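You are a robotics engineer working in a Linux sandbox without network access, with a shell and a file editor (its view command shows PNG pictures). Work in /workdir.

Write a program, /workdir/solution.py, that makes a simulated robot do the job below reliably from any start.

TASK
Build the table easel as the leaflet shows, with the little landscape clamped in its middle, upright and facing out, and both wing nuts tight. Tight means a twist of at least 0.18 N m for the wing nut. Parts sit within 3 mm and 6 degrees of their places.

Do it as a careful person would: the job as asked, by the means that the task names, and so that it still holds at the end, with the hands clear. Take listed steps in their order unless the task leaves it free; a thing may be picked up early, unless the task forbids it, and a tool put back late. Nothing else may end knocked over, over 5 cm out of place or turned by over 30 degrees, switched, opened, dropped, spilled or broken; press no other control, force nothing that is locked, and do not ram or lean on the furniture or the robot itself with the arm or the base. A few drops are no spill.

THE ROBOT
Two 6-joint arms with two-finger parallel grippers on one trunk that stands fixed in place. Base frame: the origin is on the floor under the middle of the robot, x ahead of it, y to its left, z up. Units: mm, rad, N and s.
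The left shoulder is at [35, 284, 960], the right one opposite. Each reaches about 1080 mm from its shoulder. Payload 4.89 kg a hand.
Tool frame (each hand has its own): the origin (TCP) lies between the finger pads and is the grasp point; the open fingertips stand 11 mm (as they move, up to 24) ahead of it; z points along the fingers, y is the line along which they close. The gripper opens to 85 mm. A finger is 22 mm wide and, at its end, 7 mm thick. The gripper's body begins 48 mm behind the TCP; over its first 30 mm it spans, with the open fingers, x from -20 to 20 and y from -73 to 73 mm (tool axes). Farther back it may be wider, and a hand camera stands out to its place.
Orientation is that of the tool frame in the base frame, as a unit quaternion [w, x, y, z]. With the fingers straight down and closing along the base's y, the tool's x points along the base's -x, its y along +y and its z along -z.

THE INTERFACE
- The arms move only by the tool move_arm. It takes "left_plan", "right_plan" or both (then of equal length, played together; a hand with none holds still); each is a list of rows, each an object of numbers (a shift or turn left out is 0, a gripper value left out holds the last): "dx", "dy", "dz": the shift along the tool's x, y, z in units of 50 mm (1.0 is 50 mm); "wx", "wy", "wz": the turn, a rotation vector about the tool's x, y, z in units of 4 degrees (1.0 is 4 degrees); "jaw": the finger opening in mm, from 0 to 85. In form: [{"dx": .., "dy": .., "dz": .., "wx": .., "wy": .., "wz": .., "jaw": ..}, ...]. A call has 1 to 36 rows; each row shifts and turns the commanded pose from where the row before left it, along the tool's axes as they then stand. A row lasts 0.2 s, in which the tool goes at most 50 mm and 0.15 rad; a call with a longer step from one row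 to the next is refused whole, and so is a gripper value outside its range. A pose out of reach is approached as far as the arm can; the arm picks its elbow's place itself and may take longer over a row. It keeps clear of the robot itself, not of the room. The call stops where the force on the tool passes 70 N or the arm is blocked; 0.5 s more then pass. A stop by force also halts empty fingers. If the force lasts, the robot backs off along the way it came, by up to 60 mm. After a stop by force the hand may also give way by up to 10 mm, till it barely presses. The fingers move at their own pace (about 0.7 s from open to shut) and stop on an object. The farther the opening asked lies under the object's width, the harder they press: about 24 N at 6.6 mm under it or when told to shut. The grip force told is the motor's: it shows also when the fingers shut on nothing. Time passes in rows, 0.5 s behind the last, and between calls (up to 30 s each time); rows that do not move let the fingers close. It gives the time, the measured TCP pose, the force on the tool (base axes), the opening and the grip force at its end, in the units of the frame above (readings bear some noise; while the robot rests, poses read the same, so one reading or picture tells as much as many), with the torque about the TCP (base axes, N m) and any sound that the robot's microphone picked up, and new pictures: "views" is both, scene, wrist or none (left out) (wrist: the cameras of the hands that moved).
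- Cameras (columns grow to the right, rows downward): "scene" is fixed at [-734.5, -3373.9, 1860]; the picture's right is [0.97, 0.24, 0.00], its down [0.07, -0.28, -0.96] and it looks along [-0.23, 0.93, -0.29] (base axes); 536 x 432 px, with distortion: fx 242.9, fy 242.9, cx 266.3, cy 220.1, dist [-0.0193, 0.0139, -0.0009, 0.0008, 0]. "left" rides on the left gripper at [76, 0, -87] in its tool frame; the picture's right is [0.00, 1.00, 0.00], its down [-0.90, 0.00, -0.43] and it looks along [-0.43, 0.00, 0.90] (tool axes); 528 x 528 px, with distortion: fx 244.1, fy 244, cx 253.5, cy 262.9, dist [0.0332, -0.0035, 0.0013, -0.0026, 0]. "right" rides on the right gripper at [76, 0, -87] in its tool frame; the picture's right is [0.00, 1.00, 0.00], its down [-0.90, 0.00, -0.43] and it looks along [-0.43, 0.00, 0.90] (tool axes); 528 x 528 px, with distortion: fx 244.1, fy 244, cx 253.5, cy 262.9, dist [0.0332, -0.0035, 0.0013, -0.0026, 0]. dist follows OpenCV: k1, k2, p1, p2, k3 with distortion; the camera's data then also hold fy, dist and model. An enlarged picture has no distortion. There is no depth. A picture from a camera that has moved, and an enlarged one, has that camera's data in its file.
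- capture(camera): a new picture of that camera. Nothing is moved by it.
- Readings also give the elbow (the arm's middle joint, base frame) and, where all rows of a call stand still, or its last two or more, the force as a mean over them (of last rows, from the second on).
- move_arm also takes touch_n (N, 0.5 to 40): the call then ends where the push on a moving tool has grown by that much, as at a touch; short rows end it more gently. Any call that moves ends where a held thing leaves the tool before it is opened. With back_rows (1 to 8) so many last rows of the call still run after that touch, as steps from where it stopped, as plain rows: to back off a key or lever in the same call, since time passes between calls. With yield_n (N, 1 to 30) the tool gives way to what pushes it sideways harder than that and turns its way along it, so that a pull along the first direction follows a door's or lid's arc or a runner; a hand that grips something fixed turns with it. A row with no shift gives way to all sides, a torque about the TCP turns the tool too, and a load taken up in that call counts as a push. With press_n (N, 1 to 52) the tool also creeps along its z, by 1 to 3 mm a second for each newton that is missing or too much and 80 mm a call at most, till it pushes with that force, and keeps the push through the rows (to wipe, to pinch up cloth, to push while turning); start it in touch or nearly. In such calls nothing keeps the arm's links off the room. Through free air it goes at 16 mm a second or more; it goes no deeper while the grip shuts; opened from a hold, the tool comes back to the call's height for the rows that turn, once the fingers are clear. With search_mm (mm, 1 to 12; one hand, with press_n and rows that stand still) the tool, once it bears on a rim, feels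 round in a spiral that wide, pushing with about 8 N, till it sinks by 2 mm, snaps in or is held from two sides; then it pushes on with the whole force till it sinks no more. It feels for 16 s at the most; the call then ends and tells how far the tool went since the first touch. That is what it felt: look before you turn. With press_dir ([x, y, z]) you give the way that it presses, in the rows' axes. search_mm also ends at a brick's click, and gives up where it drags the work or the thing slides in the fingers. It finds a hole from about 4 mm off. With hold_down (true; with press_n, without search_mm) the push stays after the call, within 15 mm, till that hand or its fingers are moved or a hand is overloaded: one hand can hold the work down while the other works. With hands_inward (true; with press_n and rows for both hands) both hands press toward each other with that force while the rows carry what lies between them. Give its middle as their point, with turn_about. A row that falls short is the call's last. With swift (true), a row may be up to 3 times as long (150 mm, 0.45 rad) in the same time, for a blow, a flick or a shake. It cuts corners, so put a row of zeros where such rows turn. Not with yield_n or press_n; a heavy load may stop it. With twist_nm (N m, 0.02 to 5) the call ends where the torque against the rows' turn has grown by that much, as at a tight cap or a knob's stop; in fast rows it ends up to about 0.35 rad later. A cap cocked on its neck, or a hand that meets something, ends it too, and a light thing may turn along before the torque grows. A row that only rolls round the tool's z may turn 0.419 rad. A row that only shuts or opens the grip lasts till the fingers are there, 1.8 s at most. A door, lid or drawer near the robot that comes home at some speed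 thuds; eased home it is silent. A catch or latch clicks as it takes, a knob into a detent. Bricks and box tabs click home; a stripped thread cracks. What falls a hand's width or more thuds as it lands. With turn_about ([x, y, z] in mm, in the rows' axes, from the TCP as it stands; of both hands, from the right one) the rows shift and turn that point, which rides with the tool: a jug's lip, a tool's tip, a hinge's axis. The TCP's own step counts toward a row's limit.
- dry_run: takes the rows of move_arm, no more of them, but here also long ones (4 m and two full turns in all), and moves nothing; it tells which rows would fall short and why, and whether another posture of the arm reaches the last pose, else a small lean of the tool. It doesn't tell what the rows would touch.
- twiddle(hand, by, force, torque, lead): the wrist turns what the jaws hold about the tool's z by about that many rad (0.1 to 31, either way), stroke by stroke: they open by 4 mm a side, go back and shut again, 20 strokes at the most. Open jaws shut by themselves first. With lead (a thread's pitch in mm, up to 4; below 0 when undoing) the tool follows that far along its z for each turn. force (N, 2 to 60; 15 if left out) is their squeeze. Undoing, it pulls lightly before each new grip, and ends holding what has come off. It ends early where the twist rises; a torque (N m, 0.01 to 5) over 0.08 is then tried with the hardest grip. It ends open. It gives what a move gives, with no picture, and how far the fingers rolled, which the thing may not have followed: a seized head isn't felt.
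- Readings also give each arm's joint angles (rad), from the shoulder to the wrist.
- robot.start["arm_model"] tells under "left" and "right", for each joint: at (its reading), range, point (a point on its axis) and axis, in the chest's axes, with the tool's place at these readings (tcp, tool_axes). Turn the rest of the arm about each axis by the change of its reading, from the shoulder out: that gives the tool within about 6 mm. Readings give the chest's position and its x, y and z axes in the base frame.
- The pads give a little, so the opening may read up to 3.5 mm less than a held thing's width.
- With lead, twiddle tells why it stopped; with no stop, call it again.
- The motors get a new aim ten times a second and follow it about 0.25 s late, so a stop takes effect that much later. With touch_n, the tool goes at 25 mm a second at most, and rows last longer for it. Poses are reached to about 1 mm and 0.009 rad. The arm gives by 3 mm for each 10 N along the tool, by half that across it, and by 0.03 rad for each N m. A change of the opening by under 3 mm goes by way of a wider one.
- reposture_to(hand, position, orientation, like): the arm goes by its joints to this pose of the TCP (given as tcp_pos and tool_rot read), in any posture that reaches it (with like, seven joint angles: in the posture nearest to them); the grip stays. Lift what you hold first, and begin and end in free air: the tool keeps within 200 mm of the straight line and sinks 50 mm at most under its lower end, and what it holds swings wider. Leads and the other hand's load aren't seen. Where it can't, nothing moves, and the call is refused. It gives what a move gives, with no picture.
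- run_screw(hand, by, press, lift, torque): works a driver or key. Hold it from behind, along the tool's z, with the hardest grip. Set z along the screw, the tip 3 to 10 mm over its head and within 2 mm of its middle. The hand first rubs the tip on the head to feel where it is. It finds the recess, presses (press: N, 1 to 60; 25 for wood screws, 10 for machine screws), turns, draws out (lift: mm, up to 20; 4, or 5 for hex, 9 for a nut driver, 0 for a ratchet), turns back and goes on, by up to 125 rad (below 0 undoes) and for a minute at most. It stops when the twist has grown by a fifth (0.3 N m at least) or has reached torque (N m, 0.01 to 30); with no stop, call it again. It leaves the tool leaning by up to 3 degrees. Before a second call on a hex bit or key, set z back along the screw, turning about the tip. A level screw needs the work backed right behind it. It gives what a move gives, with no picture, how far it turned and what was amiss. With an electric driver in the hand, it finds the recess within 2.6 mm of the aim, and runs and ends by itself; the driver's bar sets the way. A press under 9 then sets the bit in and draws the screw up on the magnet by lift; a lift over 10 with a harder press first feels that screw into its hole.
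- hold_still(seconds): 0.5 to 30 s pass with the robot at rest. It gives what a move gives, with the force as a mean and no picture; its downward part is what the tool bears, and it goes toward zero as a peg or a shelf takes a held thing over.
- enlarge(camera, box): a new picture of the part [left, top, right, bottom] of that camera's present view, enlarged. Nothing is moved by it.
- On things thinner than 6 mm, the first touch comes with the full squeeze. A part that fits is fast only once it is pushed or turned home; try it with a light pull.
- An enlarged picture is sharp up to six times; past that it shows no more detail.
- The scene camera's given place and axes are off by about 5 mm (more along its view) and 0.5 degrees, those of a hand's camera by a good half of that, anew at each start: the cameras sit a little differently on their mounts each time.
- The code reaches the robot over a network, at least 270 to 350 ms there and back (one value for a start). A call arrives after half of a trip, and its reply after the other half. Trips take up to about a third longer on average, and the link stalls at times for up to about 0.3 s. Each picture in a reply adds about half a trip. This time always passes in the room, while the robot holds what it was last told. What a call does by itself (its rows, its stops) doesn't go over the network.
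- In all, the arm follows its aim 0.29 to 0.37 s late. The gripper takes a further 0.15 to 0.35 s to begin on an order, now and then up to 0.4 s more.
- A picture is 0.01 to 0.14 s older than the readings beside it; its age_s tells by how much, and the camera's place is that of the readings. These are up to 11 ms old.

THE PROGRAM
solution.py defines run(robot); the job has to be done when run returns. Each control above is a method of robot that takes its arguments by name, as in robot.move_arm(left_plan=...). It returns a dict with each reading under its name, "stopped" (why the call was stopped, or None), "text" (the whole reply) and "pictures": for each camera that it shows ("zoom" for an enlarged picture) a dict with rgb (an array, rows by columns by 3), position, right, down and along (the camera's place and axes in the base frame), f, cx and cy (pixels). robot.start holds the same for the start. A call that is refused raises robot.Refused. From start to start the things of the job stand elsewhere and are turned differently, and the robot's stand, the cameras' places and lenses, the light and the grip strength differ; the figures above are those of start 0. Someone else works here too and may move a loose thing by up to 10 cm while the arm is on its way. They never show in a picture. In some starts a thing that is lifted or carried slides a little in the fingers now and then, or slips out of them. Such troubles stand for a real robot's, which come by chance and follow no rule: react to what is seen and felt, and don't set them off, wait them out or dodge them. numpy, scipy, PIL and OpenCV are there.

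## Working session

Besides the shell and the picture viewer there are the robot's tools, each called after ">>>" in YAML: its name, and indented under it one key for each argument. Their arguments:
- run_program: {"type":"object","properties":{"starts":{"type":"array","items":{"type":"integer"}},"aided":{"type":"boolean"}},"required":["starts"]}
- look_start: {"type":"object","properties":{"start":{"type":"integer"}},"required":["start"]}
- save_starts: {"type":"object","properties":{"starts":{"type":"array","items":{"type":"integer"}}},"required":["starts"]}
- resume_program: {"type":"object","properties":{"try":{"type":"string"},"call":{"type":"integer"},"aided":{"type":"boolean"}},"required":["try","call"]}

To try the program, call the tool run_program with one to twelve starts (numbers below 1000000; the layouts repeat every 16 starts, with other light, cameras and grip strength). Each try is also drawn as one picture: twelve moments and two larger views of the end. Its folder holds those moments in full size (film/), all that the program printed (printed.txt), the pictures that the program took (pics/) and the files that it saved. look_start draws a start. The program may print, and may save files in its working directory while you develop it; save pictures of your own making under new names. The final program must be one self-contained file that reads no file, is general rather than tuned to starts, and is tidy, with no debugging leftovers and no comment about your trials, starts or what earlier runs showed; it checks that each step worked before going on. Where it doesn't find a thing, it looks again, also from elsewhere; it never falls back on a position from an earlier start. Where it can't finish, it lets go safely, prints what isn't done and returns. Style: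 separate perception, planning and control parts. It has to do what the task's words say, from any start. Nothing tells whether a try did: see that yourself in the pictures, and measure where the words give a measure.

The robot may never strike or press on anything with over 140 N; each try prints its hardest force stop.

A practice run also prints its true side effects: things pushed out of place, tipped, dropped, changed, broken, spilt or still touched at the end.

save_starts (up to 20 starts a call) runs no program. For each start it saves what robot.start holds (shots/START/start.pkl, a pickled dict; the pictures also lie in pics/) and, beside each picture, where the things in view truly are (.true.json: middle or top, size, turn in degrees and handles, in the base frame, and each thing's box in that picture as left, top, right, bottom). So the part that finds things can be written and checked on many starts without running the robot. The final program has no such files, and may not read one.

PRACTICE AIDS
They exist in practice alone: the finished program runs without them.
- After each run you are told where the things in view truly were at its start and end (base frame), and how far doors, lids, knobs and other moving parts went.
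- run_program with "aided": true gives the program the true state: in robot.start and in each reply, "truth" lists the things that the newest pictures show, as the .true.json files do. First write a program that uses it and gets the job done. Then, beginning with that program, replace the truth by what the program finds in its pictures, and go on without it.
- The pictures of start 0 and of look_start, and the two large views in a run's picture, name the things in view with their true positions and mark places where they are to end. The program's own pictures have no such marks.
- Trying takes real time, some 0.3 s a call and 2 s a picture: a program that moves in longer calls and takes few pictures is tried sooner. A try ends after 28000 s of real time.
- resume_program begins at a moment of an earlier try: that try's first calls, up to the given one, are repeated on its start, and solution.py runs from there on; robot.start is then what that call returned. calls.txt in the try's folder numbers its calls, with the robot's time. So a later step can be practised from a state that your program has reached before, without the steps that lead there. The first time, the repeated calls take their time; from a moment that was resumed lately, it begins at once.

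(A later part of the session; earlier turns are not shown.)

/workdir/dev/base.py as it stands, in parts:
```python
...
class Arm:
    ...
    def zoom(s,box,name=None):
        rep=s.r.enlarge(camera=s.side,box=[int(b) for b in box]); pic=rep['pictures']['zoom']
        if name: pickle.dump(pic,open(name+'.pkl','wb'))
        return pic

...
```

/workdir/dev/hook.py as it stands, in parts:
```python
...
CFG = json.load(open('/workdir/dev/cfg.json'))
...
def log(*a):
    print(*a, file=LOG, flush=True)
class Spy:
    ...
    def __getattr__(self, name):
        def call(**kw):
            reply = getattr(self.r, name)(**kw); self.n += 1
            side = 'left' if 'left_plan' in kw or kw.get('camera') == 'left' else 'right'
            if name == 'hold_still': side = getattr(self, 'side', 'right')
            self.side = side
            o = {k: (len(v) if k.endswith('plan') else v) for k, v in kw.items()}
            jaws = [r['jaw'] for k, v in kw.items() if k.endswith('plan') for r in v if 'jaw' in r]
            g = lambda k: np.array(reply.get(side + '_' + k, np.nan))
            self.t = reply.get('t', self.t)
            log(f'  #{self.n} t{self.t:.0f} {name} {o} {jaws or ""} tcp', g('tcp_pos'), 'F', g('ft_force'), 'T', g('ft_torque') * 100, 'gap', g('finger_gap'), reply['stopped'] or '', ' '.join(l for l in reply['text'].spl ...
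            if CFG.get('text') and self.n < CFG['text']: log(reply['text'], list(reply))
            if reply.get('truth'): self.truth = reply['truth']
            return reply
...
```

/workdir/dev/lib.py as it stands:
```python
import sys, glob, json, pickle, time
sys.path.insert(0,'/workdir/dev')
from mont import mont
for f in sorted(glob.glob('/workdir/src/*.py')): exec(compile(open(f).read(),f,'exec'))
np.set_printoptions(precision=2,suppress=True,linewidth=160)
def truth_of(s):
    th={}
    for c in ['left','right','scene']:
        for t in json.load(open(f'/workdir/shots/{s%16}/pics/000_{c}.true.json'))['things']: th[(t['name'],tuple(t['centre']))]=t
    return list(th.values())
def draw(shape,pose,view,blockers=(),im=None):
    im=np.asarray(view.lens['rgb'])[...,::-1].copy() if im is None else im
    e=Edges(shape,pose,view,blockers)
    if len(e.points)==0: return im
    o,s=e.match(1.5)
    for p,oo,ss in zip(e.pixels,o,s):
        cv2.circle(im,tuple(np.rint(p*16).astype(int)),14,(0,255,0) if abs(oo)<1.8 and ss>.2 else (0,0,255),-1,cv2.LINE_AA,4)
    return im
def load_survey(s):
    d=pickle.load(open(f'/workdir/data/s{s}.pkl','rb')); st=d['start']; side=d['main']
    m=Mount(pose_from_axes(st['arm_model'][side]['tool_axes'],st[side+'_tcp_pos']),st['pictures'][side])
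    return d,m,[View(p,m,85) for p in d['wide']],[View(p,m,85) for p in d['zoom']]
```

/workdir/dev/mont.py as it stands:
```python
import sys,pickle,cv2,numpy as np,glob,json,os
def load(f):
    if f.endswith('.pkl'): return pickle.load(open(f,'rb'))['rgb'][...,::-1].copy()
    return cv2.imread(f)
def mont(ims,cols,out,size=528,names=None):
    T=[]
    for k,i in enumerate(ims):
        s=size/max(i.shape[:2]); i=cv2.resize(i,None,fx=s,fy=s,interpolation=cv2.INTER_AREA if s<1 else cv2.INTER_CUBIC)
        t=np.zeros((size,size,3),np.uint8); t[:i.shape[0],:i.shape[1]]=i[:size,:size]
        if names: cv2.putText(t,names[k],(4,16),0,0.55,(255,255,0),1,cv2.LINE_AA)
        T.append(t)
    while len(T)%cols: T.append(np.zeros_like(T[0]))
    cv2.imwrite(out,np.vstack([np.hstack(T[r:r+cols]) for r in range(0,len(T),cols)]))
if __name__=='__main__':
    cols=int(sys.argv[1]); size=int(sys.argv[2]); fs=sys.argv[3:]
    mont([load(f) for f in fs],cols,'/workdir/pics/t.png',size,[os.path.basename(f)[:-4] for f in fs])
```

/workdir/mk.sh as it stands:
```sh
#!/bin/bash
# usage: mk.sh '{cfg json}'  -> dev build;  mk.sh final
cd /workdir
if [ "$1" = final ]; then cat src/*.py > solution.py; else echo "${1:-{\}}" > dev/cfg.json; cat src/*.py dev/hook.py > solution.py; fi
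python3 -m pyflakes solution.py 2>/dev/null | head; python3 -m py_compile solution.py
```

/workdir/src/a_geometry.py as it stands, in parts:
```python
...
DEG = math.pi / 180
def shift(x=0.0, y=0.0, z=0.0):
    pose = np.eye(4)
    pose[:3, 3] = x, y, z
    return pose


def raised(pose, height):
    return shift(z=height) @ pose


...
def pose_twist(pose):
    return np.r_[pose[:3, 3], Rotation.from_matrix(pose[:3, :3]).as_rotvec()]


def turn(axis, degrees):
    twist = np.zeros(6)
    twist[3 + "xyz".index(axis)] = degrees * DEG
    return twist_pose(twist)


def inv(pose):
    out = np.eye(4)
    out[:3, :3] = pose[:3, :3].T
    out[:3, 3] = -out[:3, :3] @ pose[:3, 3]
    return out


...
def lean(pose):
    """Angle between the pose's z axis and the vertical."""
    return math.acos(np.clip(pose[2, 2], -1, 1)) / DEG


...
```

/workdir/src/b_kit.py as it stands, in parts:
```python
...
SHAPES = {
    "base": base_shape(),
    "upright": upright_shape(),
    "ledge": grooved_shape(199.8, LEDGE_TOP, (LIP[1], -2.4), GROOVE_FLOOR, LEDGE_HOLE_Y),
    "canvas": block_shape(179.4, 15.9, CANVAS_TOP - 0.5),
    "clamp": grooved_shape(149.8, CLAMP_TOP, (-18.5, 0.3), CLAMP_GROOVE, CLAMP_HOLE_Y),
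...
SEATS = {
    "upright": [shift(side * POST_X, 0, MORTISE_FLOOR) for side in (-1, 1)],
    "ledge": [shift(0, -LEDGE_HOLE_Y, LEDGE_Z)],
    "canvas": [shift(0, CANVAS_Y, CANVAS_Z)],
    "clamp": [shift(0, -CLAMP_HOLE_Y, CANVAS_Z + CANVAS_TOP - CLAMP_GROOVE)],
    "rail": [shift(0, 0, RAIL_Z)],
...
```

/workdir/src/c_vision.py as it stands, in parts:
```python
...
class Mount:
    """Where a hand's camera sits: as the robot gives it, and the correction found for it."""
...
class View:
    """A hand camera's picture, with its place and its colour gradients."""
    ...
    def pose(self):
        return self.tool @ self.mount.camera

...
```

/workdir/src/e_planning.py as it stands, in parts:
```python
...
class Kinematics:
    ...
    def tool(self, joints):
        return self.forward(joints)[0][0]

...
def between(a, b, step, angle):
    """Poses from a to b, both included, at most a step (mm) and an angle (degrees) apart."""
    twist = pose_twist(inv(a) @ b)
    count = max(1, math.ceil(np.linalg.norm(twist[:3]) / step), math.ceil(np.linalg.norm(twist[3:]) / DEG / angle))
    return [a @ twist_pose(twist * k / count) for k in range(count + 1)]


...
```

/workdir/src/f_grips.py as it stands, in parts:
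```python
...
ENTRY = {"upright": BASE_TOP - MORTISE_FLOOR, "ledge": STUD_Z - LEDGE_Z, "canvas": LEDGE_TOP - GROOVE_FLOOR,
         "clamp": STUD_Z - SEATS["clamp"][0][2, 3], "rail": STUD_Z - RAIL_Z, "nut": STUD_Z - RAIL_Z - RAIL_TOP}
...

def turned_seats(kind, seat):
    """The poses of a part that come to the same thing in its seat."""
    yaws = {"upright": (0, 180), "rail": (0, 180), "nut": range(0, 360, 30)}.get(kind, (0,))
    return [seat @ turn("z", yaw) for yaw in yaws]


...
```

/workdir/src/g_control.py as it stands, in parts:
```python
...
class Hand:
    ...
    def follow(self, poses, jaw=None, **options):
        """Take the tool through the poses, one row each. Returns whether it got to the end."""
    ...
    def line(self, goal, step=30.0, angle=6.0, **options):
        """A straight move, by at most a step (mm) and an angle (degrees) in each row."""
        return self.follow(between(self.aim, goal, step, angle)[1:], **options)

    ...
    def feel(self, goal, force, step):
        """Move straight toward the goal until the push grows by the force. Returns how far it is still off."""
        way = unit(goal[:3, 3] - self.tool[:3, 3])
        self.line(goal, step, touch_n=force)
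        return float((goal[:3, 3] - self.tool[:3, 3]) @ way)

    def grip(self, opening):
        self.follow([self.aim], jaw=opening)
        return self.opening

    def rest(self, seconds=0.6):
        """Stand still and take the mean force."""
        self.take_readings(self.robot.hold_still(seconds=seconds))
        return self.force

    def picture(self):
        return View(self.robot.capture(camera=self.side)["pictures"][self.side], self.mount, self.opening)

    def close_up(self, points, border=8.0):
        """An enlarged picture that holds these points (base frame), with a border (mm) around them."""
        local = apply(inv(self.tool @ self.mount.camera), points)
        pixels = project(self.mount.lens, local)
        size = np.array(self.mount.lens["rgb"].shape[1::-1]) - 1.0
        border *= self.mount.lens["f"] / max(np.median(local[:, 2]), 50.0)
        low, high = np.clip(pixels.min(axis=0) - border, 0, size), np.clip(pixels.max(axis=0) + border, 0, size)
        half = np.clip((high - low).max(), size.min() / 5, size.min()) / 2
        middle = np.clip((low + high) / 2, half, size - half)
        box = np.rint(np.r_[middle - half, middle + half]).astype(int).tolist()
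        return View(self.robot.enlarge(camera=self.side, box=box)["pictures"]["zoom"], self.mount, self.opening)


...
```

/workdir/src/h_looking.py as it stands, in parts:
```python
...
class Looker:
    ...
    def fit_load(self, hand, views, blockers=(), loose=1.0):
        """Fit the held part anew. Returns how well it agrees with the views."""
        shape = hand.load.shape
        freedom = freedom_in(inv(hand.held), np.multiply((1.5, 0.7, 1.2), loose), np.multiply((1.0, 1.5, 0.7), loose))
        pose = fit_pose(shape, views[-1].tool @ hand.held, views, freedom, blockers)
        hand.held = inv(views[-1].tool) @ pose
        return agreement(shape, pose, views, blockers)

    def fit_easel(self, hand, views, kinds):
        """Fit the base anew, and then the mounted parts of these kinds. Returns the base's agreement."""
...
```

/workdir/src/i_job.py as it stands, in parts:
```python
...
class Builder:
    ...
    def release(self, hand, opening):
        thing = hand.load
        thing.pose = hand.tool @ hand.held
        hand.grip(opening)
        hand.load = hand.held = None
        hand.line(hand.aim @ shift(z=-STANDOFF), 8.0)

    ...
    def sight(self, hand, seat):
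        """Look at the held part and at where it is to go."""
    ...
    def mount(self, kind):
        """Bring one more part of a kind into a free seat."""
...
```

```bash
cd /workdir/runs/009_start0; ls | tr '\n' ' '; cut -c1-260 log.txt | sed -n '1,200p'
```

```text
calls.txt film film.png fits.pkl log.txt ov_030_0.jpg ov_040_0.jpg ov_040_1.jpg ov_050_0.jpg ov_050_1.jpg pics printed.txt solution.py state_28.pkl state_58.pkl   #1 t4 move_arm {'left_plan': 14}  tcp [ 399.3  569.1 1144.4] F [-0.4 -0.2 -0.9] T [-1.  1. -1.] gap 85.4  
t: 4.0
left_tcp_pos: [399.3, 569.1, 1144.4]
left_tool_rot: [-0.001, -0.383, 0.924, -0.001]
left_ft_force: [-0.4, -0.2, -0.9]
left_ft_torque: [-0.01, 0.01, -0.01]
left_finger_gap: 85.4
left_grasp_force: 0.1
left_joint angles: [-0.784, -0.349, 0.0, 1.85, 1.501, 1.571, 0.003]
left_elbow: [-37.3, 311.5, 1360.1]
right_tcp_pos: [617.4, -355.1, 1003.4]
right_tool_rot: [0.0, 0.0, 1.0, 0.0]
right_ft_force: [0.8, -0.1, 0.8]
right_ft_torque: [0.0, 0.0, 0.0]
right_finger_gap: 85.3
right_grasp_force: 0.0
right_joint angles: [-0.126, 0.18, 0.0, 1.737, 1.916, 1.571, -0.126]
right_elbow: [136.6, -422.0, 1378.5]
left joints allow a turn about the tool's z of: [2.967, -2.967]
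chest position: [-0.1, 0.2, 960.1]
chest axes: [[1.0, 0.0001, 0.0], [-0.0001, 1.0, 0.0], [0.0, 0.0, 1.0]] ['stopped', 'text', 't', 'left_tcp_pos', 'left_tool_rot', 'left_ft_force', 'left_ft_torque', 'left_finger_gap', 'left_grasp_force', 'left_joint angles', 'left_elbow', 'right_tcp_pos', 'righ
  #2 t7 move_arm {'right_plan': 9} [85.0] tcp [ 548.  -128.8 1111.6] F [ 0.4 -0.6 -0.3] T [ 1.  3. -1.] gap 85.3  
t: 6.8
left_tcp_pos: [399.6, 569.1, 1144.7]
left_tool_rot: [-0.002, -0.384, 0.924, 0.001]
left_ft_force: [-0.1, 0.4, 1.3]
left_ft_torque: [0.0, 0.04, -0.02]
left_finger_gap: 85.4
left_grasp_force: 0.0
left_joint angles: [-0.782, -0.347, 0.0, 1.848, 1.499, 1.574, 0.005]
left_elbow: [-37.5, 314.7, 1359.7]
right_tcp_pos: [548.0, -128.8, 1111.6]
right_tool_rot: [-0.001, -0.26, 0.966, 0.001]
right_ft_force: [0.4, -0.6, -0.3]
right_ft_torque: [0.01, 0.03, -0.01]
right_finger_gap: 85.3
right_grasp_force: 0.3
right_joint angles: [0.298, 0.147, 0.0, 1.492, 1.635, 1.569, -0.227]
right_elbow: [114.9, -394.4, 1381.9]
right joints allow a turn about the tool's z of: [3.142, -2.793]
chest position: [-0.1, 0.2, 960.1]
chest axes: [[1.0, 0.0, 0.0], [0.0, 1.0, 0.0], [0.0, 0.0, 1.0]] ['stopped', 'text', 't', 'left_tcp_pos', 'left_tool_rot', 'left_ft_force', 'left_ft_torque', 'left_finger_gap', 'left_grasp_force', 'left_joint angles', 'left_elbow', 'right_tcp_pos', 'right_tool_
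  #3 t7 capture {'camera': 'right'}  tcp nan F nan T nan gap nan  
taken ['stopped', 'text', 'taken', 'truth', 'pictures']
  #4 t10 move_arm {'right_plan': 5} [85.0] tcp [ 588.8 -232.8 1111.8] F [-0.4 -0.4  0.5] T [ 2.  1. -1.] gap 85.3  
t: 9.6
left_tcp_pos: [399.7, 569.0, 1144.7]
left_tool_rot: [-0.001, -0.384, 0.924, 0.0]
left_ft_force: [0.1, -1.0, 0.1]
left_ft_torque: [0.01, 0.0, -0.01]
left_finger_gap: 85.4
left_grasp_force: 0.0
left_joint angles: [-0.782, -0.347, 0.0, 1.848, 1.499, 1.573, 0.005]
left_elbow: [-37.5, 314.7, 1359.7]
right_tcp_pos: [588.8, -232.8, 1111.8]
right_tool_rot: [0.0, -0.259, 0.966, 0.001]
right_ft_force: [-0.4, -0.4, 0.5]
right_ft_torque: [0.02, 0.01, -0.01]
right_finger_gap: 85.3
right_grasp_force: 0.0
right_joint angles: [0.098, 0.127, 0.0, 1.513, 1.639, 1.569, -0.426]
right_elbow: [111.6, -407.0, 1381.0]
right joints allow a turn about the tool's z of: [3.491, -2.618]
chest position: [-0.1, 0.2, 960.1]
chest axes: [[1.0, 0.0, 0.0], [0.0, 1.0, 0.0], [0.0, 0.0, 1.0]] ['stopped', 'text', 't', 'left_tcp_pos', 'left_tool_rot', 'left_ft_force', 'left_ft_torque', 'left_finger_gap', 'left_grasp_force', 'left_joint angles', 'left_elbow', 'right_tcp_pos', 'right_tool_
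  #5 t10 capture {'camera': 'right'}  tcp nan F nan T nan gap nan  
taken ['stopped', 'text', 'taken', 'truth', 'pictures']
  #6 t20 move_arm {'right_plan': 21}  tcp [ 620.8 -301.5 1084.1] F [ 0.2 -0.6 -0.4] T [ 1.  0. -1.] gap 85.3  
  #7 t20 capture {'camera': 'right'}  tcp nan F nan T nan gap nan  
  #8 t24 move_arm {'right_plan': 16}  tcp [ 755.7  -87.8 1085. ] F [ 0.8 -0.2  0.7] T [ 1. -3.  1.] gap 85.3  
  #9 t24 capture {'camera': 'right'}  tcp nan F nan T nan gap nan  
  #10 t29 move_arm {'right_plan': 16}  tcp [ 619.   129.3 1086.3] F [-1.   0.5 -0.6] T [1. 0. 1.] gap 85.3  
  #11 t29 capture {'camera': 'right'}  tcp nan F nan T nan gap nan  
  #12 t34 move_arm {'right_plan': 16}  tcp [ 406.6  -88.9 1084.7] F [-0.8  0.1 -0.1] T [-3. -6.  2.] gap 85.3  
  #13 t34 capture {'camera': 'right'}  tcp nan F nan T nan gap nan  
< find_base cpu 6 
  #14 t47 move_arm {'right_plan': 25}  tcp [ 497.4  -79.4 1136.8] F [-0.4 -0.3  0.6] T [-1. -1.  1.] gap 85.3  
  #15 t47 capture {'camera': 'right'}  tcp nan F nan T nan gap nan  
  #16 t47 enlarge {'camera': 'right', 'box': [188, 168, 314, 294]}  tcp nan F nan T nan gap nan  
  #17 t51 move_arm {'right_plan': 12}  tcp [ 692.1   39.4 1048.6] F [0.5 0.5 0.9] T [-1. -1. -3.] gap 85.3  
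  #18 t51 capture {'camera': 'right'}  tcp nan F nan T nan gap nan  
  #19 t51 enlarge {'camera': 'right', 'box': [152, 80, 352, 279]}  tcp nan F nan T nan gap nan  
  #20 t57 move_arm {'right_plan': 16}  tcp [ 686.5   31.1 1051.8] F [ 1.   0.6 -0.4] T [0. 1. 0.] gap 85.3  
  #21 t57 capture {'camera': 'right'}  tcp nan F nan T nan gap nan  
  #22 t57 enlarge {'camera': 'right', 'box': [155, 81, 355, 281]}  tcp nan F nan T nan gap nan  
  #23 t62 move_arm {'right_plan': 17}  tcp [ 694.9 -297.6 1056.7] F [ 0.8 -0.1  0.2] T [ 0.  4. -1.] gap 85.3  
  #24 t62 capture {'camera': 'right'}  tcp nan F nan T nan gap nan  
  #25 t62 enlarge {'camera': 'right', 'box': [188, 160, 321, 293]}  tcp nan F nan T nan gap nan  
  #26 t70 move_arm {'right_plan': 27}  tcp [ 602.2  186.  1071.3] F [-0.1  0.3 -0.3] T [-2. -1.  2.] gap 85.3  
  #27 t70 capture {'camera': 'right'}  tcp nan F nan T nan gap nan  
  #28 t70 enlarge {'camera': 'right', 'box': [180, 158, 318, 297]}  tcp nan F nan T nan gap nan  
< calibrate cpu 3 
< find cpu 37 []
STATE 28
> mount upright
< next_carry cpu 5 upright right cost 0.4 slant 45 open 36 
> approach upright
  #29 t106 move_arm {'right_plan': 20} [36.0] tcp [463.1 154.2 777.3] F [-0.7 -0.6  0.7] T [1. 0. 0.] gap 36.0  
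  #30 t106 enlarge {'camera': 'right', 'box': [41, 129, 440, 527]}  tcp nan F nan T nan gap nan  
    fit upright moved [ 0.9  0.2 -0.2  0.  -0.  -0. ] agree 0.65 vs truth [-1.4 -0.3 -0.5] yaw -0.0 tilt 90.0/90
> take upright
  #31 t107 move_arm {'right_plan': 1}  tcp [458.6 150.9 771.8] F [-1.   0.1  0.2] T [-2.  2.  0.] gap 36.0  
  #32 t108 move_arm {'right_plan': 1}  tcp [459.1 151.1 770.9] F [0.2 0.4 0.1] T [ 0.  1. -1.] gap 36.0  
  #33 t110 move_arm {'right_plan': 1}  tcp [458.6 150.  771.9] F [-0.1  0.8 -0.4] T [-3.  1. -2.] gap 36.0  
  #34 t113 move_arm {'right_plan': 10, 'touch_n': 5.0}  tcp [440.5 130.6 746.2] F [-1.  -0.2 -0.6] T [ 2.  0. -1.] gap 36.0  
  #35 t114 move_arm {'right_plan': 1} [0.0] tcp [440.6 130.6 746.3] F [-0.3 -0.2 -0.1] T [ 1. -2. -3.] gap 19.9  
  #36 t116 move_arm {'right_plan': 5}  tcp [441.5 131.1 786.3] F [-0.6 -0.2 -0.9] T [ 2.  0. -7.] gap 19.9  
> insert
  #37 t125 move_arm {'right_plan': 32}  tcp [722.1 -10.  890.7] F [-0.7  0.3  0.1] T [ 1.  1. -4.] gap 19.9  
  #38 t126 move_arm {'right_plan': 1}  tcp [722.5 -11.7 891.5] F [-0.8  0.2 -0.2] T [-2. -1.  2.] gap 19.9  
> sight
  #39 t126 capture {'camera': 'right'}  tcp nan F nan T nan gap nan  
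  #40 t126 enlarge {'camera': 'right', 'box': [191, 97, 297, 202]}  tcp nan F nan T nan gap nan  
    fit upright moved [ 0.7 -0.6  0.1 -0.1 -0.1  0.1] agree 0.93 vs truth [-1.   0.1 -1.3] yaw 0.2 tilt 0.2/1
    fit base moved [-0.9  0.2 -0.5  0.   0.   0.1] agree 0.94 vs truth [-1.8 -0.  -0.7] yaw 0.4 tilt 0.0/0
  #41 t129 move_arm {'right_plan': 1}  tcp [722.4 -11.4 891.5] F [-0.4  0.1  0.1] T [-3. -2.  0.] gap 19.9  
  #42 t130 move_arm {'right_plan': 1}  tcp [722.8 -11.5 890.5] F [ 0.3  0.7 -1. ] T [ 0.  1. -1.] gap 19.9  
  #43 t131 move_arm {'right_plan': 1}  tcp [722.6 -10.6 890.4] F [-0.1 -0.2 -0.5] T [3. 2. 5.] gap 19.9  
  #44 t132 move_arm {'right_plan': 1}  tcp [721.2 -10.9 890.8] F [ 0.7  1.1 -1. ] T [-1.  2. -1.] gap 19.9  
  #45 t133 move_arm {'right_plan': 1}  tcp [721.3 -11.  890.9] F [-0.1 -1.1 -0.3] T [-2.  1.  0.] gap 19.9  
  #46 t134 move_arm {'right_plan': 1}  tcp [723.2 -10.5 891.7] F [ 0.5 -0.7 -0.1] T [ 1.  1. -2.] gap 19.9  
  #47 t136 move_arm {'right_plan': 1}  tcp [721.7 -11.6 891. ] F [-0.6  0.4 -0.3] T [ 1.  4. -3.] gap 19.9  
  #48 t137 move_arm {'right_plan': 1}  tcp [721.6 -11.5 890.9] F [ 0.6 -0.3 -0.7] T [-1.  2.  5.] gap 19.9  
> sight
  #49 t137 capture {'camera': 'right'}  tcp nan F nan T nan gap nan  
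  #50 t137 enlarge {'camera': 'right', 'box': [192, 97, 298, 203]}  tcp nan F nan T nan gap nan  
    fit upright moved [-0.1 -0.1 -0.1  0.1  0.1 -0.1] agree 0.93 vs truth [-0.9 -0.4 -1. ] yaw 0.2 tilt 0.1/1
    fit base moved [ 0.1  0.1  0.   0.   0.  -0. ] agree 0.97 vs truth [-1.7 -0.  -0.7] yaw 0.4 tilt 0.0/0
  #51 t140 move_arm {'right_plan': 1}  tcp [722.8 -11.4 890.8] F [-0.4 -0.3 -0.7] T [-2.  1. -2.] gap 19.9  
  #52 t141 move_arm {'right_plan': 1}  tcp [722.4 -10.4 890.7] F [ 0.4 -0.1 -0.2] T [-2.  0.  0.] gap 19.9  
  #53 t142 move_arm {'right_plan': 1}  tcp [722.8 -11.2 890.5] F [ 0.4 -0.3 -1. ] T [-2.  1.  2.] gap 19.9  
  #54 t143 move_arm {'right_plan': 1}  tcp [722.8 -11.1 890.3] F [-0.2  0.3 -1. ] T [ 4. -1.  3.] gap 19.9  
  #55 t144 move_arm {'right_plan': 1}  tcp [722.7 -11.1 891.4] F [-0.6  0.1 -0.2] T [-4.  1.  1.] gap 19.9  
  #56 t146 move_arm {'right_plan': 1}  tcp [721.7 -10.2 890.8] F [-0.5 -0.1 -1. ] T [ 3.  1. -2.] gap 19.9  
  #57 t147 move_arm {'right_plan': 1}  tcp [721.9 -11.5 890.8] F [-0.4  0.4 -0.7] T [-1.  3. -4.] gap 19.9  
  #58 t150 move_arm {'right_plan': 13, 'touch_n': 4.0}  tcp [722.2 -11.5 884.9] F [0.4 0.3 0.4] T [-1. -2.  0.] gap 19.9 stopped in row 10 (right hand): the force on the tool changed by as much as was asked; the commanded pose now lies on the row's line, as fa
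Traceback (most recent call last):
  File "solution.py", line 1939, in run
    else: b.build()
          ~~~~~~~^^
  File "solution.py", line 1840, in build
    self.mount(kind)
    ~~~~~~~~~~^^^^^^
  File "solution.py", line 1931, in mount
    save_state(self); return _mount(self, *a)
                             ~~~~~~^^^^^^^^^^
  File "solution.py", line 1899, in g
    try: r = f(*a, **k)
             ~^^^^^^^^^
  File "solution.py", line 1831, in mount
    return self.insert(carry)
           ~~~~~~~~~~~^^^^^^^
  File "solution.py", line 1899, in g
    try: r = f(*a, **k)
             ~^^^^^^^^^
  File "solution.py", line 1804, in insert
    raise Trouble(f"the {kind} does not go in")
<run_path>.Trouble: the upright does not go in

STATE 58
```

```bash
cd /workdir/runs/009_start0; grep '#58' log.txt; python3 ../../dev/mont.py 3 528 ov_030_0.jpg ov_050_0.jpg ov_050_1.jpg; ls pics | tail -5; cat ../008_start3/printed.txt | grep -i -E "commanded" | head
```

```text
  #58 t150 move_arm {'right_plan': 13, 'touch_n': 4.0}  tcp [722.2 -11.5 884.9] F [0.4 0.3 0.4] T [-1. -2.  0.] gap 19.9 stopped in row 10 (right hand): the force on the tool changed by as much as was asked; the commanded pose now lies on the row's line, as far along as the tool got 
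050_zoom.png
060_right.json
060_right.png
061_zoom.json
061_zoom.png
```

View /workdir/pics/t.png

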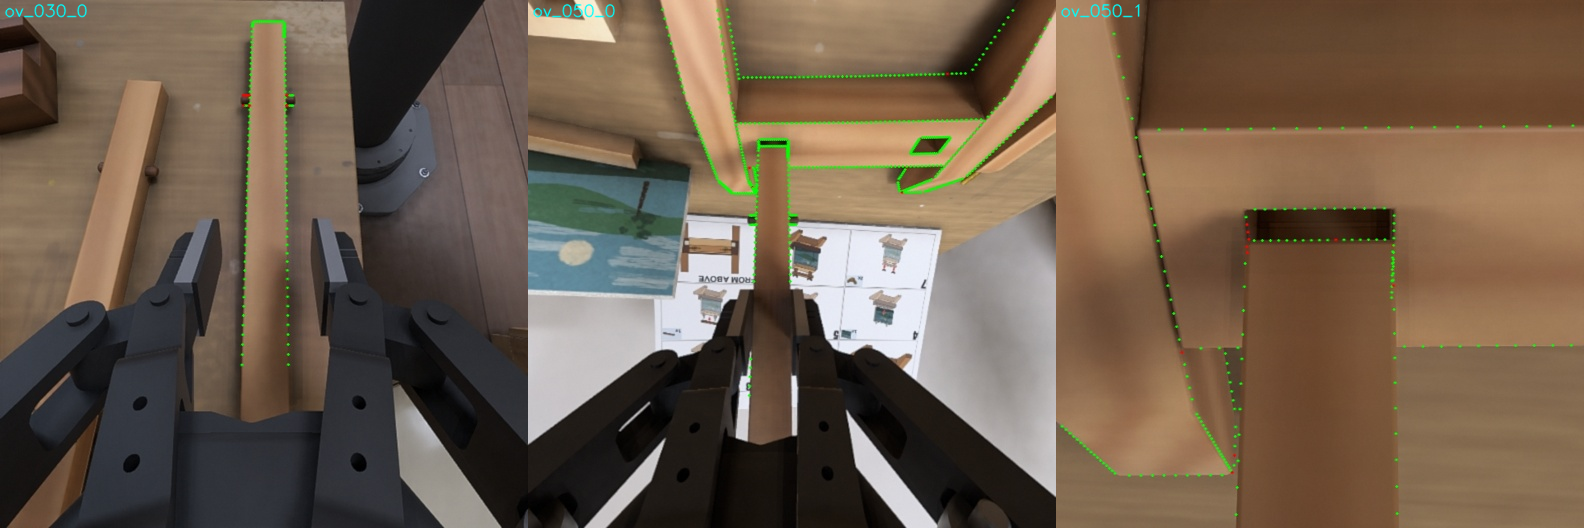

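```bash
cd /workdir; cat > dev/x.py <<'E'
hand=b.rig.planners[1].hand; sc=b.scene
seat=SEATS['upright'][1]
def rel(): 
    r=inv(sc.base.pose@seat)@hand.tool@hand.held; return (r[:3,3].round(2).tolist(), 'lean %.1f'%lean(r))
log(rel())
for f in (8,12,20):
    left=hand.feel(raised(hand.tool,-8),f,1.0); log('left',left,rel())
    if left<2: break
left=hand.feel(raised(hand.tool,-24),15,3.0); log('left',left,rel()); hand.rest(); 
left=hand.feel(raised(hand.tool,-12),10,1.0); log('left',left,rel()); hand.rest()
left=hand.feel(raised(hand.tool,-12),25,1.0); log('left',left,rel()); hand.rest()
b.looker.fit_load(hand,[hand.picture()]); log(rel())
left=hand.feel(raised(hand.tool,4),6,1.0); log('pull left',left,rel()); hand.rest()
left=hand.feel(raised(hand.tool,-12),15,1.0); log('left',left,rel()); hand.rest()
th=hand.load; b.release(hand,36); th.seat=seat
b.looker.fit_easel(hand,[hand.picture()],('upright',))
log(pose_twist(inv(sc.base.pose@seat)@th.pose))
E
sed -i 's/^            log(f.  #{self.n}/            if name not in ("capture","enlarge"): log(f'"'"'  #{self.n}/' dev/hook.py; sed -i "s/reply\['stopped'\] or ''/(reply['stopped'] or '').replace('the force on the tool changed by as much as was asked; the commanded pose now lies on the row\\\\'s line, as far along as the tool got','TOUCH')/" dev/hook.py; grep -n "TOUCH" dev/hook.py | cut -c1-100; ./mk.sh '{"state":"/workdir/runs/009_start0/state_58.pkl","script":"/workdir/dev/x.py"}'
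```

```text
23:            if name not in ("capture","enlarge"): log(f'  #{self.n} t{self.t:.0f} {name} {o} {jaw
```

>>> resume_program:
  try: "009_start0"
  call: 58
  aided: true

```text
start 0: the program ran to its end; ended at 181 s after 17 calls; force stops 0; side effects: none; picture: runs/010_start0/film.png
truly, at the start (base frame, mm): easel base middle [694.0, 40.0, 741.0], turned -40.0 degrees; easel upright middle [537.0, 112.0, 727.0], turned -49.0 degrees; easel upright middle [448.0, 138.0, 727.0], turned -44.0 degrees; dark easel ledge middle [562.0, -71.0, 735.0], turned -30.0 degrees; little landscape middle [897.0, -72.0, 791.0], turned -56.0 degrees; pale easel clamp middle [802.0, -156.0, 732.0], turned -43.0 degrees; head rail middle [703.0, -225.0, 727.0], turned -51.0 degrees; wing nut middle [898.0, -264.0, 729.0], turned 57.0 degrees; wing nut middle [902.0, -197.0, 729.0], turned 46.0 degrees; brass thumb nut middle [829.0, -349.0, 735.0], turned -45.0 degrees; brass thumb nut middle [866.0, -387.0, 735.0], turned -45.0 degrees; leaflet middle [886.0, 231.0, 853.0], turned -47.0 degrees; fittings board middle [885.0, -406.0, 728.0], turned -45.0 degrees; fibre washer middle [903.0, -424.0, 739.0], turned -45.0 degrees; orange oil study middle [965.0, -348.0, 776.0], turned -45.0 degrees; fibre washer middle [938.0, -459.0, 739.0], turned -45.0 degrees
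truly, at the end (base frame, mm): easel base middle [694.0, 40.0, 741.0], turned -40.0 degrees; easel upright middle [537.0, 112.0, 727.0], turned -49.0 degrees; easel upright middle [809.0, 97.0, 809.0], turned -38.0 degrees; dark easel ledge middle [562.0, -71.0, 735.0], turned -30.0 degrees; little landscape middle [897.0, -72.0, 791.0], turned -56.0 degrees; pale easel clamp middle [802.0, -156.0, 732.0], turned -43.0 degrees; head rail middle [703.0, -225.0, 727.0], turned -51.0 degrees; wing nut middle [898.0, -264.0, 729.0], turned 57.0 degrees; wing nut middle [902.0, -197.0, 729.0], turned 46.0 degrees; canvas holder middle [897.0, -72.0, 730.0], turned -56.0 degrees; leaflet middle [887.0, 231.0, 853.0], turned -47.0 degrees; brass thumb nut middle [829.0, -349.0, 735.0], turned -45.0 degrees; brass thumb nut middle [866.0, -387.0, 735.0], turned -45.0 degrees; green oil study middle [990.0, -322.0, 776.0], turned -45.0 degrees; orange oil study middle [965.0, -348.0, 776.0], turned -45.0 degrees; purple oil study middle [1015.0, -297.0, 776.0], turned -45.0 degrees
calls 75 cpu 2 real 46
```

```bash
cd /workdir/runs/010_start0; cut -c1-260 log.txt
```

```text
([-0.5, -0.34, 36.03], 'lean 0.3')
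  #59 t150 move_arm {'right_plan': 8, 'touch_n': 8}  tcp [722.5 -11.6 884.7] F [-0.4 -0.3  1. ] T [ 5. -4.  7.] gap 20.4 stopped in row 7 (right hand): TOUCH 
left 7.800000000000068 ([0.53, 0.33, 35.92], 'lean 0.2')
  #60 t153 move_arm {'right_plan': 8, 'touch_n': 12}  tcp [722.3 -11.7 884.6] F [0.9 0.5 1.4] T [ 1. -9.  1.] gap 20.4 stopped in row 8 (right hand): TOUCH 
left 7.899999999999977 ([0.32, 0.43, 35.87], 'lean 0.4')
  #61 t156 move_arm {'right_plan': 9, 'touch_n': 20}  tcp [722.  -11.7 884.5] F [-0.9 -0.3 13.9] T [16. -5.  2.] gap 20.4  
left 7.899999999999977 ([0.39, 0.19, 35.76], 'lean 0.4')
  #62 t158 move_arm {'right_plan': 6, 'touch_n': 15}  tcp [722.7 -11.8 871.2] F [ 0.5  0.2 20.1] T [ 33. -20.  -1.] gap 20.4  
left 10.700000000000045 ([1.57, 2.36, 22.78], 'lean 1.2')
  #63 t159 hold_still {'seconds': 0.6}  tcp [722.7 -11.9 871.1] F [-0.1  0.4 19.6] T [ 34. -19.   1.] gap 20.4  
  #64 t161 move_arm {'right_plan': 2, 'touch_n': 10}  tcp [723.1 -11.7 869.4] F [ 0.1  1.  19.4] T [ 29. -15.  -1.] gap 20.4  
left 10.299999999999955 ([1.66, 4.53, 21.34], 'lean 2.1')
  #65 t162 hold_still {'seconds': 0.6}  tcp [723.1 -11.8 869.4] F [-1.1  1.9 20.5] T [ 31. -14.  -2.] gap 20.4  
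  #66 t163 move_arm {'right_plan': 2, 'touch_n': 25}  tcp [723.4 -11.1 868.5] F [-0.1  0.  18.8] T [ 35. -20.   1.] gap 20.4  
left 11.100000000000023 ([2.1, 7.07, 20.83], 'lean 3.0')
  #67 t165 hold_still {'seconds': 0.6}  tcp [723.3 -11.2 868.4] F [ 0.4  0.8 18.7] T [ 35. -16.  -1.] gap 20.4  
    fit upright moved [ 0.4  3.6  0.4  1.7 -0.1  0. ] agree 0.74 vs truth [ -3.1  -1.8 -16. ] yaw 0.2 tilt 1.3/2
([1.87, 3.54, 20.95], 'lean 1.5')
  #69 t170 move_arm {'right_plan': 16, 'touch_n': 6}  tcp [723.1 -10.7 871.8] F [ 0.3  0.4 -0.4] T [-2.  3.  2.] gap 20.4  
pull left 0.6000000000000227 ([1.26, 2.91, 24.19], 'lean 1.1')
  #70 t171 hold_still {'seconds': 0.6}  tcp [723.1 -10.7 871.7] F [ 1.1 -0.5 -0.1] T [1. 1. 1.] gap 20.4  
  #71 t175 move_arm {'right_plan': 13, 'touch_n': 15}  tcp [724.  -10.4 868.3] F [0.2 0.6 0.8] T [ 3. -7.  4.] gap 20.4 stopped in row 13 (right hand): TOUCH 
left 8.599999999999909 ([1.45, 4.2, 20.78], 'lean 1.2')
  #72 t176 hold_still {'seconds': 0.6}  tcp [723.9 -10.3 868.5] F [1.3 0.2 1.3] T [ 2. -4.  1.] gap 20.4  
> release
  #73 t178 move_arm {'right_plan': 1} [36.0] tcp [723.7 -10.5 867.8] F [ 0.5 -0.2 -0.1] T [-1.  2.  0.] gap 36.0  
  #74 t180 move_arm {'right_plan': 6}  tcp [703.  -36.3 898.4] F [-0.2 -0.2  0.1] T [ 0. -1.  0.] gap 36.0  
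    fit base moved [ 0.2 -0.6  0.1  0.   0.  -0.3] agree 0.95 vs truth [-1.9 -0.5 -0.5] yaw 0.1 tilt 0.0/0
    fit upright moved [-0.   0.  -0.  -0.1 -0.5  0. ] agree 0.24 vs truth [-72.6 -92.5  69.9] yaw -1.0 tilt 0.5/70
[ 1.3  2.7 20.7 -0.   0.  -3.1]
STATE 75
```

```bash
cd /workdir; cat >> dev/lib.py <<'E'
def load_fits(run):
    F=pickle.load(open(f'/workdir/runs/{run}/fits.pkl','rb')); cache={}
    for f in F:
        vs=[]
        for lens,given,corr,col,op in f['views']:
            if id(lens) not in cache:
                m=Mount.__new__(Mount); m.given,m.correction,m.table_colour,m.lens=given,corr,col,lens
                cache[id(lens)]=View(lens,m,op)
            vs.append(cache[id(lens)])
        f['views']=vs; f['shape']=SHAPES[f['kind']]; f['blockers']=[(SHAPES[k],p) for k,p in f['blockers']]
    return F
E
cat > dev/t1.py <<'E'
exec(open('/workdir/dev/lib.py').read())
F=load_fits('009_start0')
for f in F:
    print(f['n'],f['kind'],[v.tool[:3,3] for v in f['views']],[v.lens.get('age_s') for v in f['views']])
b=F[-1]['pose']; u=F[-2]['pose']
print(pose_twist(inv(b@SEATS['upright'][1])@u), pose_twist(F[0]['views'][0].mount.correction)*[1,1,1,57,57,57])
print(F[-1]['views'][0].lens.keys())
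E
python3 dev/t1.py; cat runs/009_start0/pics/060_right.json
```

```text
30 upright [array([462.74, 154.41, 777.42])] [0.108]
40 upright [array([722.48, -11.61, 891.35]), array([722.47, -11.6 , 891.35])] [0.082, 0.1]
40 base [array([722.48, -11.61, 891.35]), array([722.47, -11.6 , 891.35])] [0.082, 0.1]
50 upright [array([721.56, -11.5 , 890.75]), array([721.56, -11.51, 890.75])] [0.095, 0.087]
50 base [array([721.56, -11.5 , 890.75]), array([721.56, -11.51, 890.75])] [0.095, 0.087]
[-0.02 -0.67 41.89 -0.    0.    3.14] [ 6.59 -1.65 -0.93 -0.14 -0.14  0.25]
dict_keys(['position', 'right', 'down', 'along', 'f', 'cx', 'cy', 'fy', 'dist', 'model', 'age_s', 'rgb'])
{"position": [647.7, -99.9, 898.1], "right": [-0.7671, 0.6414, -0.0019], "down": [0.2137, 0.2584, 0.9421], "along": [0.6047, 0.7224, -0.3353], "f": 244.1, "cx": 253.5, "cy": 262.9, "fy": 244.0, "dist": [0.0332, -0.0035, 0.0013, -0.0026, 0], "model": "radial", "age_s": 0.095}
```

```bash
cd /workdir; python3 - <<'E'
import cv2,numpy as np,glob
a=cv2.imread('runs/009_start0/pics/061_zoom.png')[190:300,170:360]
fs=sorted(glob.glob('runs/009_start0/pics/*zoom.png')); print(fs)
b=cv2.imread(fs[5])[0:90,215:325]
g=lambda i:np.uint8(255*(i/255.)**0.7)
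cv2.imwrite('pics/t.png',np.hstack([cv2.resize(g(a),(950,550),interpolation=cv2.INTER_CUBIC),cv2.resize(g(b),(672,550),interpolation=cv2.INTER_CUBIC)]))
E
```

```text
['runs/009_start0/pics/020_zoom.png', 'runs/009_start0/pics/023_zoom.png', 'runs/009_start0/pics/027_zoom.png', 'runs/009_start0/pics/031_zoom.png', 'runs/009_start0/pics/035_zoom.png', 'runs/009_start0/pics/038_zoom.png', 'runs/009_start0/pics/050_zoom.png', 'runs/009_start0/pics/061_zoom.png']
```

View /workdir/pics/t.png

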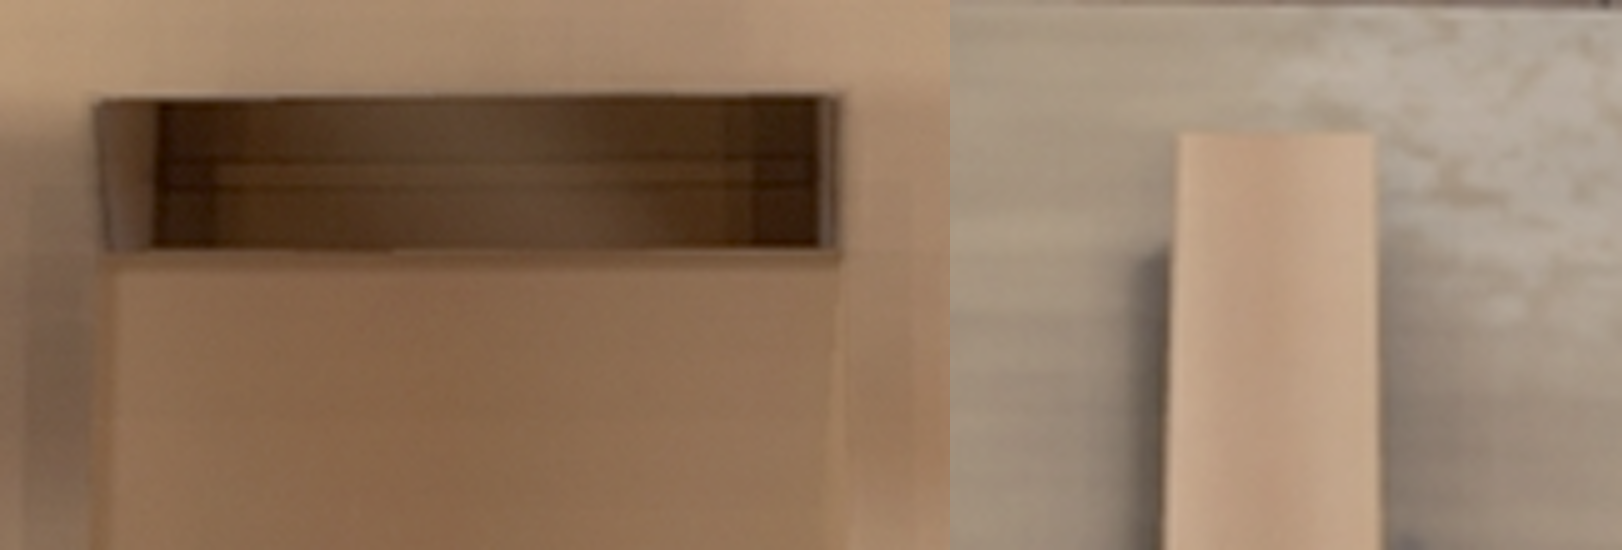

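```bash
cd /workdir; python3 - <<'E'
f='src/g_control.py'; s=open(f).read()
s=s.replace('''    def grip(self, opening):''','''    def press(self, force, seconds=0.2, **options):
        """Stand still and press straight down."""
        down = (-self.tool[2, :3]).round(5).tolist()
        self.follow([self.aim] * round(seconds / 0.2), press_n=force, press_dir=down, **options)
        self.aim = self.tool

    def grip(self, opening):''')
s=s.replace('''        return View(self.robot.capture(camera=self.side)["pictures"][self.side], self.mount, self.opening)
''','''        return self.view(self.robot.capture(camera=self.side)["pictures"][self.side])
''')
s=s.replace('''        return View(self.robot.enlarge(camera=self.side, box=box)["pictures"]["zoom"], self.mount, self.opening)
''','''        return self.view(self.robot.enlarge(camera=self.side, box=box)["pictures"]["zoom"])

    def view(self, picture):
        """A picture as a view. It also tells where the tool has come to rest."""
        view = View(picture, self.mount, self.opening)
        self.tool = view.tool
        return view
''')
open(f,'w').write(s)
f='dev/hook.py'; s=open(f).read()
s=s.replace("if CFG.get('text') and self.n < CFG['text']: log(reply['text'], list(reply))","if CFG.get('text'): log('     EXTRA', {k: v for k, v in reply.items() if k not in self.start and 'allow' not in k}, [l for l in reply['text'].split('\\n') if l.split(':')[0] not in reply])")
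open(f,'w').write(s)
E
cat > dev/x.py <<'E'
hand=b.rig.planners[1].hand; sc=b.scene
seat=SEATS['upright'][1]
def rel(): 
    r=inv(sc.base.pose@seat)@hand.tool@hand.held; return (r[:3,3].round(2).tolist(), 'lean %.1f'%lean(r))
log(rel()); b.sight(hand,seat); log(rel())
hand.press(8,0.2,search_mm=3); log(rel())
b.sight(hand,seat); log(rel())
hand.rest()
hand.press(12,2.0); log(rel())
b.sight(hand,seat); log(rel())
left=hand.feel(raised(hand.tool,4),6,1.0); log('pull left',left,rel()); hand.rest()
hand.press(12,2.0); log(rel())
E
./mk.sh '{"state":"/workdir/runs/009_start0/state_58.pkl","script":"/workdir/dev/x.py","text":1}'
```

```text
(no output)
```

>>> resume_program:
  try: "009_start0"
  call: 58
  aided: true

```text
start 0: the program ran to its end; ended at 181 s after 12 calls; force stops 0; side effects: te upright1 is still touched; picture: runs/011_start0/film.png
truly, at the start (base frame, mm): easel base middle [694.0, 40.0, 741.0], turned -40.0 degrees; easel upright middle [537.0, 112.0, 727.0], turned -49.0 degrees; easel upright middle [448.0, 138.0, 727.0], turned -44.0 degrees; dark easel ledge middle [562.0, -71.0, 735.0], turned -30.0 degrees; little landscape middle [897.0, -72.0, 791.0], turned -56.0 degrees; pale easel clamp middle [802.0, -156.0, 732.0], turned -43.0 degrees; head rail middle [703.0, -225.0, 727.0], turned -51.0 degrees; wing nut middle [898.0, -264.0, 729.0], turned 57.0 degrees; wing nut middle [902.0, -197.0, 729.0], turned 46.0 degrees; brass thumb nut middle [829.0, -349.0, 735.0], turned -45.0 degrees; brass thumb nut middle [866.0, -387.0, 735.0], turned -45.0 degrees; leaflet middle [886.0, 231.0, 853.0], turned -47.0 degrees; fittings board middle [885.0, -406.0, 728.0], turned -45.0 degrees; fibre washer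 middle [903.0, -424.0, 739.0], turned -45.0 degrees; orange oil study middle [965.0, -348.0, 776.0], turned -45.0 degrees; fibre washer middle [938.0, -459.0, 739.0], turned -45.0 degrees
truly, at the end (base frame, mm): easel base middle [694.0, 40.0, 741.0], turned -40.0 degrees; easel upright middle [537.0, 112.0, 727.0], turned -49.0 degrees; easel upright middle [733.0, 4.0, 895.0], turned -39.0 degrees; dark easel ledge middle [562.0, -71.0, 735.0], turned -30.0 degrees; little landscape middle [897.0, -72.0, 791.0], turned -56.0 degrees; pale easel clamp middle [802.0, -156.0, 732.0], turned -43.0 degrees; head rail middle [703.0, -225.0, 727.0], turned -51.0 degrees; canvas holder middle [897.0, -72.0, 730.0], turned -56.0 degrees; leaflet middle [886.0, 231.0, 853.0], turned -47.0 degrees; art brush middle [299.0, 839.0, 1026.0], turned -27.0 degrees; art brush middle [302.0, 850.0, 1026.0], turned 5.0 degrees; art brush middle [294.0, 866.0, 1026.0], turned 53.0 degrees; art brush middle [281.0, 868.0, 1024.0], turned 50.0 degrees; tall glass middle [281.0, 848.0, 975.0], turned -45.0 degrees; purple oil study middle [1015.0, -297.0, 776.0], turned -45.0 degrees; green oil study middle [990.0, -322.0, 776.0], turned -45.0 degrees
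calls 70 cpu 3 real 63
```

```bash
cd /workdir/runs/011_start0; cut -c1-400 log.txt | grep -v "EXTRA {'taken"
```

```text
([-0.5, -0.34, 36.03], 'lean 0.3')
> sight
     EXTRA {'5.00 times; it has an f, cx and cy of its own': ''} []
    fit upright moved [ 0.1  1.2  0.7  0.7  0.  -0.2] agree 0.89 vs truth [-1.3  0.2 -0.6] yaw 0.2 tilt 0.5/1
    fit base moved [-0.1 -0.1  0.   0.   0.  -0. ] agree 0.94 vs truth [-1.7 -0.  -0.7] yaw 0.4 tilt 0.0/0
([-0.06, -1.01, 36.29], 'lean 0.5')
  #61 t168 move_arm {'right_plan': 1, 'press_n': 8, 'press_dir': [0.70941, -0.00069, 0.7048], 'search_mm': 3}  tcp [720.3 -12.2 882.5] F [ 2.  -0.6  7. ] T [  5. -27.  -3.] gap 20.4  
     EXTRA {'left_mean force': [0.03, -0.05, -0.03], 'right_mean force': [0.23, 0.1, 7.27], 'the right tool went since the first touch': [-2.1, -0.8, -2.1]} []
([0.06, -2.35, 34.51], 'lean 0.4')
> sight
     EXTRA {'5.00 times; it has an f, cx and cy of its own': ''} []
    fit upright moved [-0.1 -0.9  1.9 -0.2 -0.   0.3] agree 0.90 vs truth [-0.7  0.6 -0.7] yaw -0.3 tilt 0.3/0
    fit base moved [-0.1  0.1  0.   0.   0.   0. ] agree 0.90 vs truth [-1.7  0.1 -0.6] yaw 0.4 tilt 0.0/0
([-0.34, -1.79, 36.15], 'lean 0.3')
  #64 t170 hold_still {'seconds': 0.6}  tcp [720.  -12.2 882.6] F [1.1 0.6 7.2] T [  4. -21.  -1.] gap 20.4  
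     EXTRA {'left_mean force': [-0.06, -0.15, 0.1], 'right_mean force': [1.38, -0.46, 7.01]} []
  #65 t174 move_arm {'right_plan': 10, 'press_n': 12, 'press_dir': [0.71059, 0.00204, 0.7036]}  tcp [720.5 -11.8 882.4] F [ 0.5 -0.1 10.4] T [  8. -17.  -3.] gap 20.4  
     EXTRA {'left_mean force': [0.05, -0.02, -0.04], 'right_mean force': [-0.13, -0.62, 11.02]} []
([-0.44, -1.0, 36.32], 'lean 0.2')
> sight
     EXTRA {'5.05 times; it has an f, cx and cy of its own': ''} []
    fit upright moved [-0.   0.8  0.1  0.3  0.  -0. ] agree 0.92 vs truth [-0.3  0.8 -0.5] yaw -0.3 tilt 0.2/0
    fit base moved [-0.1 -0.1  0.1  0.   0.  -0. ] agree 0.94 vs truth [-1.8  0.1 -0.5] yaw 0.4 tilt 0.0/0
([-0.86, -1.82, 36.21], 'lean 0.2')
  #68 t177 move_arm {'right_plan': 4, 'touch_n': 6}  tcp [719.9 -12.2 882.4] F [1.4 0.1 3.7] T [  4. -20.   0.] gap 20.4  
     EXTRA {} []
pull left 3.8969265249174896 ([-0.39, -1.87, 36.34], 'lean 0.3')
  #69 t178 hold_still {'seconds': 0.6}  tcp [719.8 -12.2 882.4] F [ 1.7 -0.8  3.9] T [  8. -20.   2.] gap 20.4  
     EXTRA {'left_mean force': [0.03, 0.1, 0.11], 'right_mean force': [1.29, 0.04, 3.74]} []
  #70 t181 move_arm {'right_plan': 10, 'press_n': 12, 'press_dir': [0.71511, 0.0017, 0.69901]}  tcp [719.8 -12.1 882.3] F [ 0.1 -0.5 11.5] T [11. -9. -4.] gap 20.4  
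     EXTRA {'left_mean force': [-0.01, 0.15, -0.16], 'right_mean force': [0.12, -0.55, 10.41]} []
([-1.13, -1.61, 36.28], 'lean 0.1')
STATE 70
```

```bash
cd /workdir; python3 - <<'E'
f='src/f_grips.py'; s=open(f).read()
s=s.replace('''def turned_seats(kind, seat):''','''def corner_first(seat, corner, tilt, inset, depth):
    """An upright tilted by a share of the most, with one corner of its foot that far inside the mortise."""
    signs = np.sign(corner)
    return (seat @ shift(*(corner - inset * signs)) @ shift(z=ENTRY["upright"] - depth)
            @ turn("x", -11 * tilt * signs[1]) @ turn("y", 8 * tilt * signs[0]) @ shift(*-corner))


def turned_seats(kind, seat):''')
open(f,'w').write(s)
E
cat > dev/x.py <<'E'
hand=b.rig.planners[1].hand; sc=b.scene
seat=SEATS['upright'][1]@turn('z',180)
def rel(): 
    r=inv(sc.base.pose@seat)@hand.tool@hand.held; return (r[:3,3].round(2).tolist(), (pose_twist(r)[3:]/DEG).round(1).tolist())
corner=np.array([10,7,0.])
for rep in range(3):
    goal=b.sight(hand,seat); log(rel())
    hand.line(raised(hand.aim,44-rel()[0][2]),8)
    hand.line(corner_first(goal,corner,1,2.5,-4)@inv(hand.held),10,3)
    goal=b.sight(hand,seat); log(rel(), 'aim vs tool',pose_twist(inv(hand.aim)@hand.tool))
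    keys=[(1,2.5,-4),(1,2.5,1.3),(1,-2,1.3),(0.35,-2,1.6),(0.15,-1.5,5),(0,-0.5,11)]
    keys=[corner_first(goal,corner,*k)@inv(hand.held) for k in keys]
    poses=[keys[0]]+[p for a,c in zip(keys,keys[1:]) for p in between(a,c,2.5,2)[1:]+[c]]
    hand.follow(poses,touch_n=10); log(rel())
    hand.rest()
    goal=b.sight(hand,seat); log(rel())
    if rel()[0][2]>30: continue
    left=hand.feel(raised(goal,4)@inv(hand.held),12,3); log(left,rel())
    left=hand.feel(raised(goal,-6)@inv(hand.held),12,1); log(left,rel())
    goal=b.sight(hand,seat); log(rel())
    hand.aim=hand.tool
    left=hand.feel(raised(hand.tool,44),12,2); log('pull',left,rel())
    if left>10: break
    corner=corner*(-1,1,1) if rep==0 else corner*(1,-1,1)
E
./mk.sh '{"state":"/workdir/runs/009_start0/state_58.pkl","script":"/workdir/dev/x.py"}'
```

```text
(no output)
```

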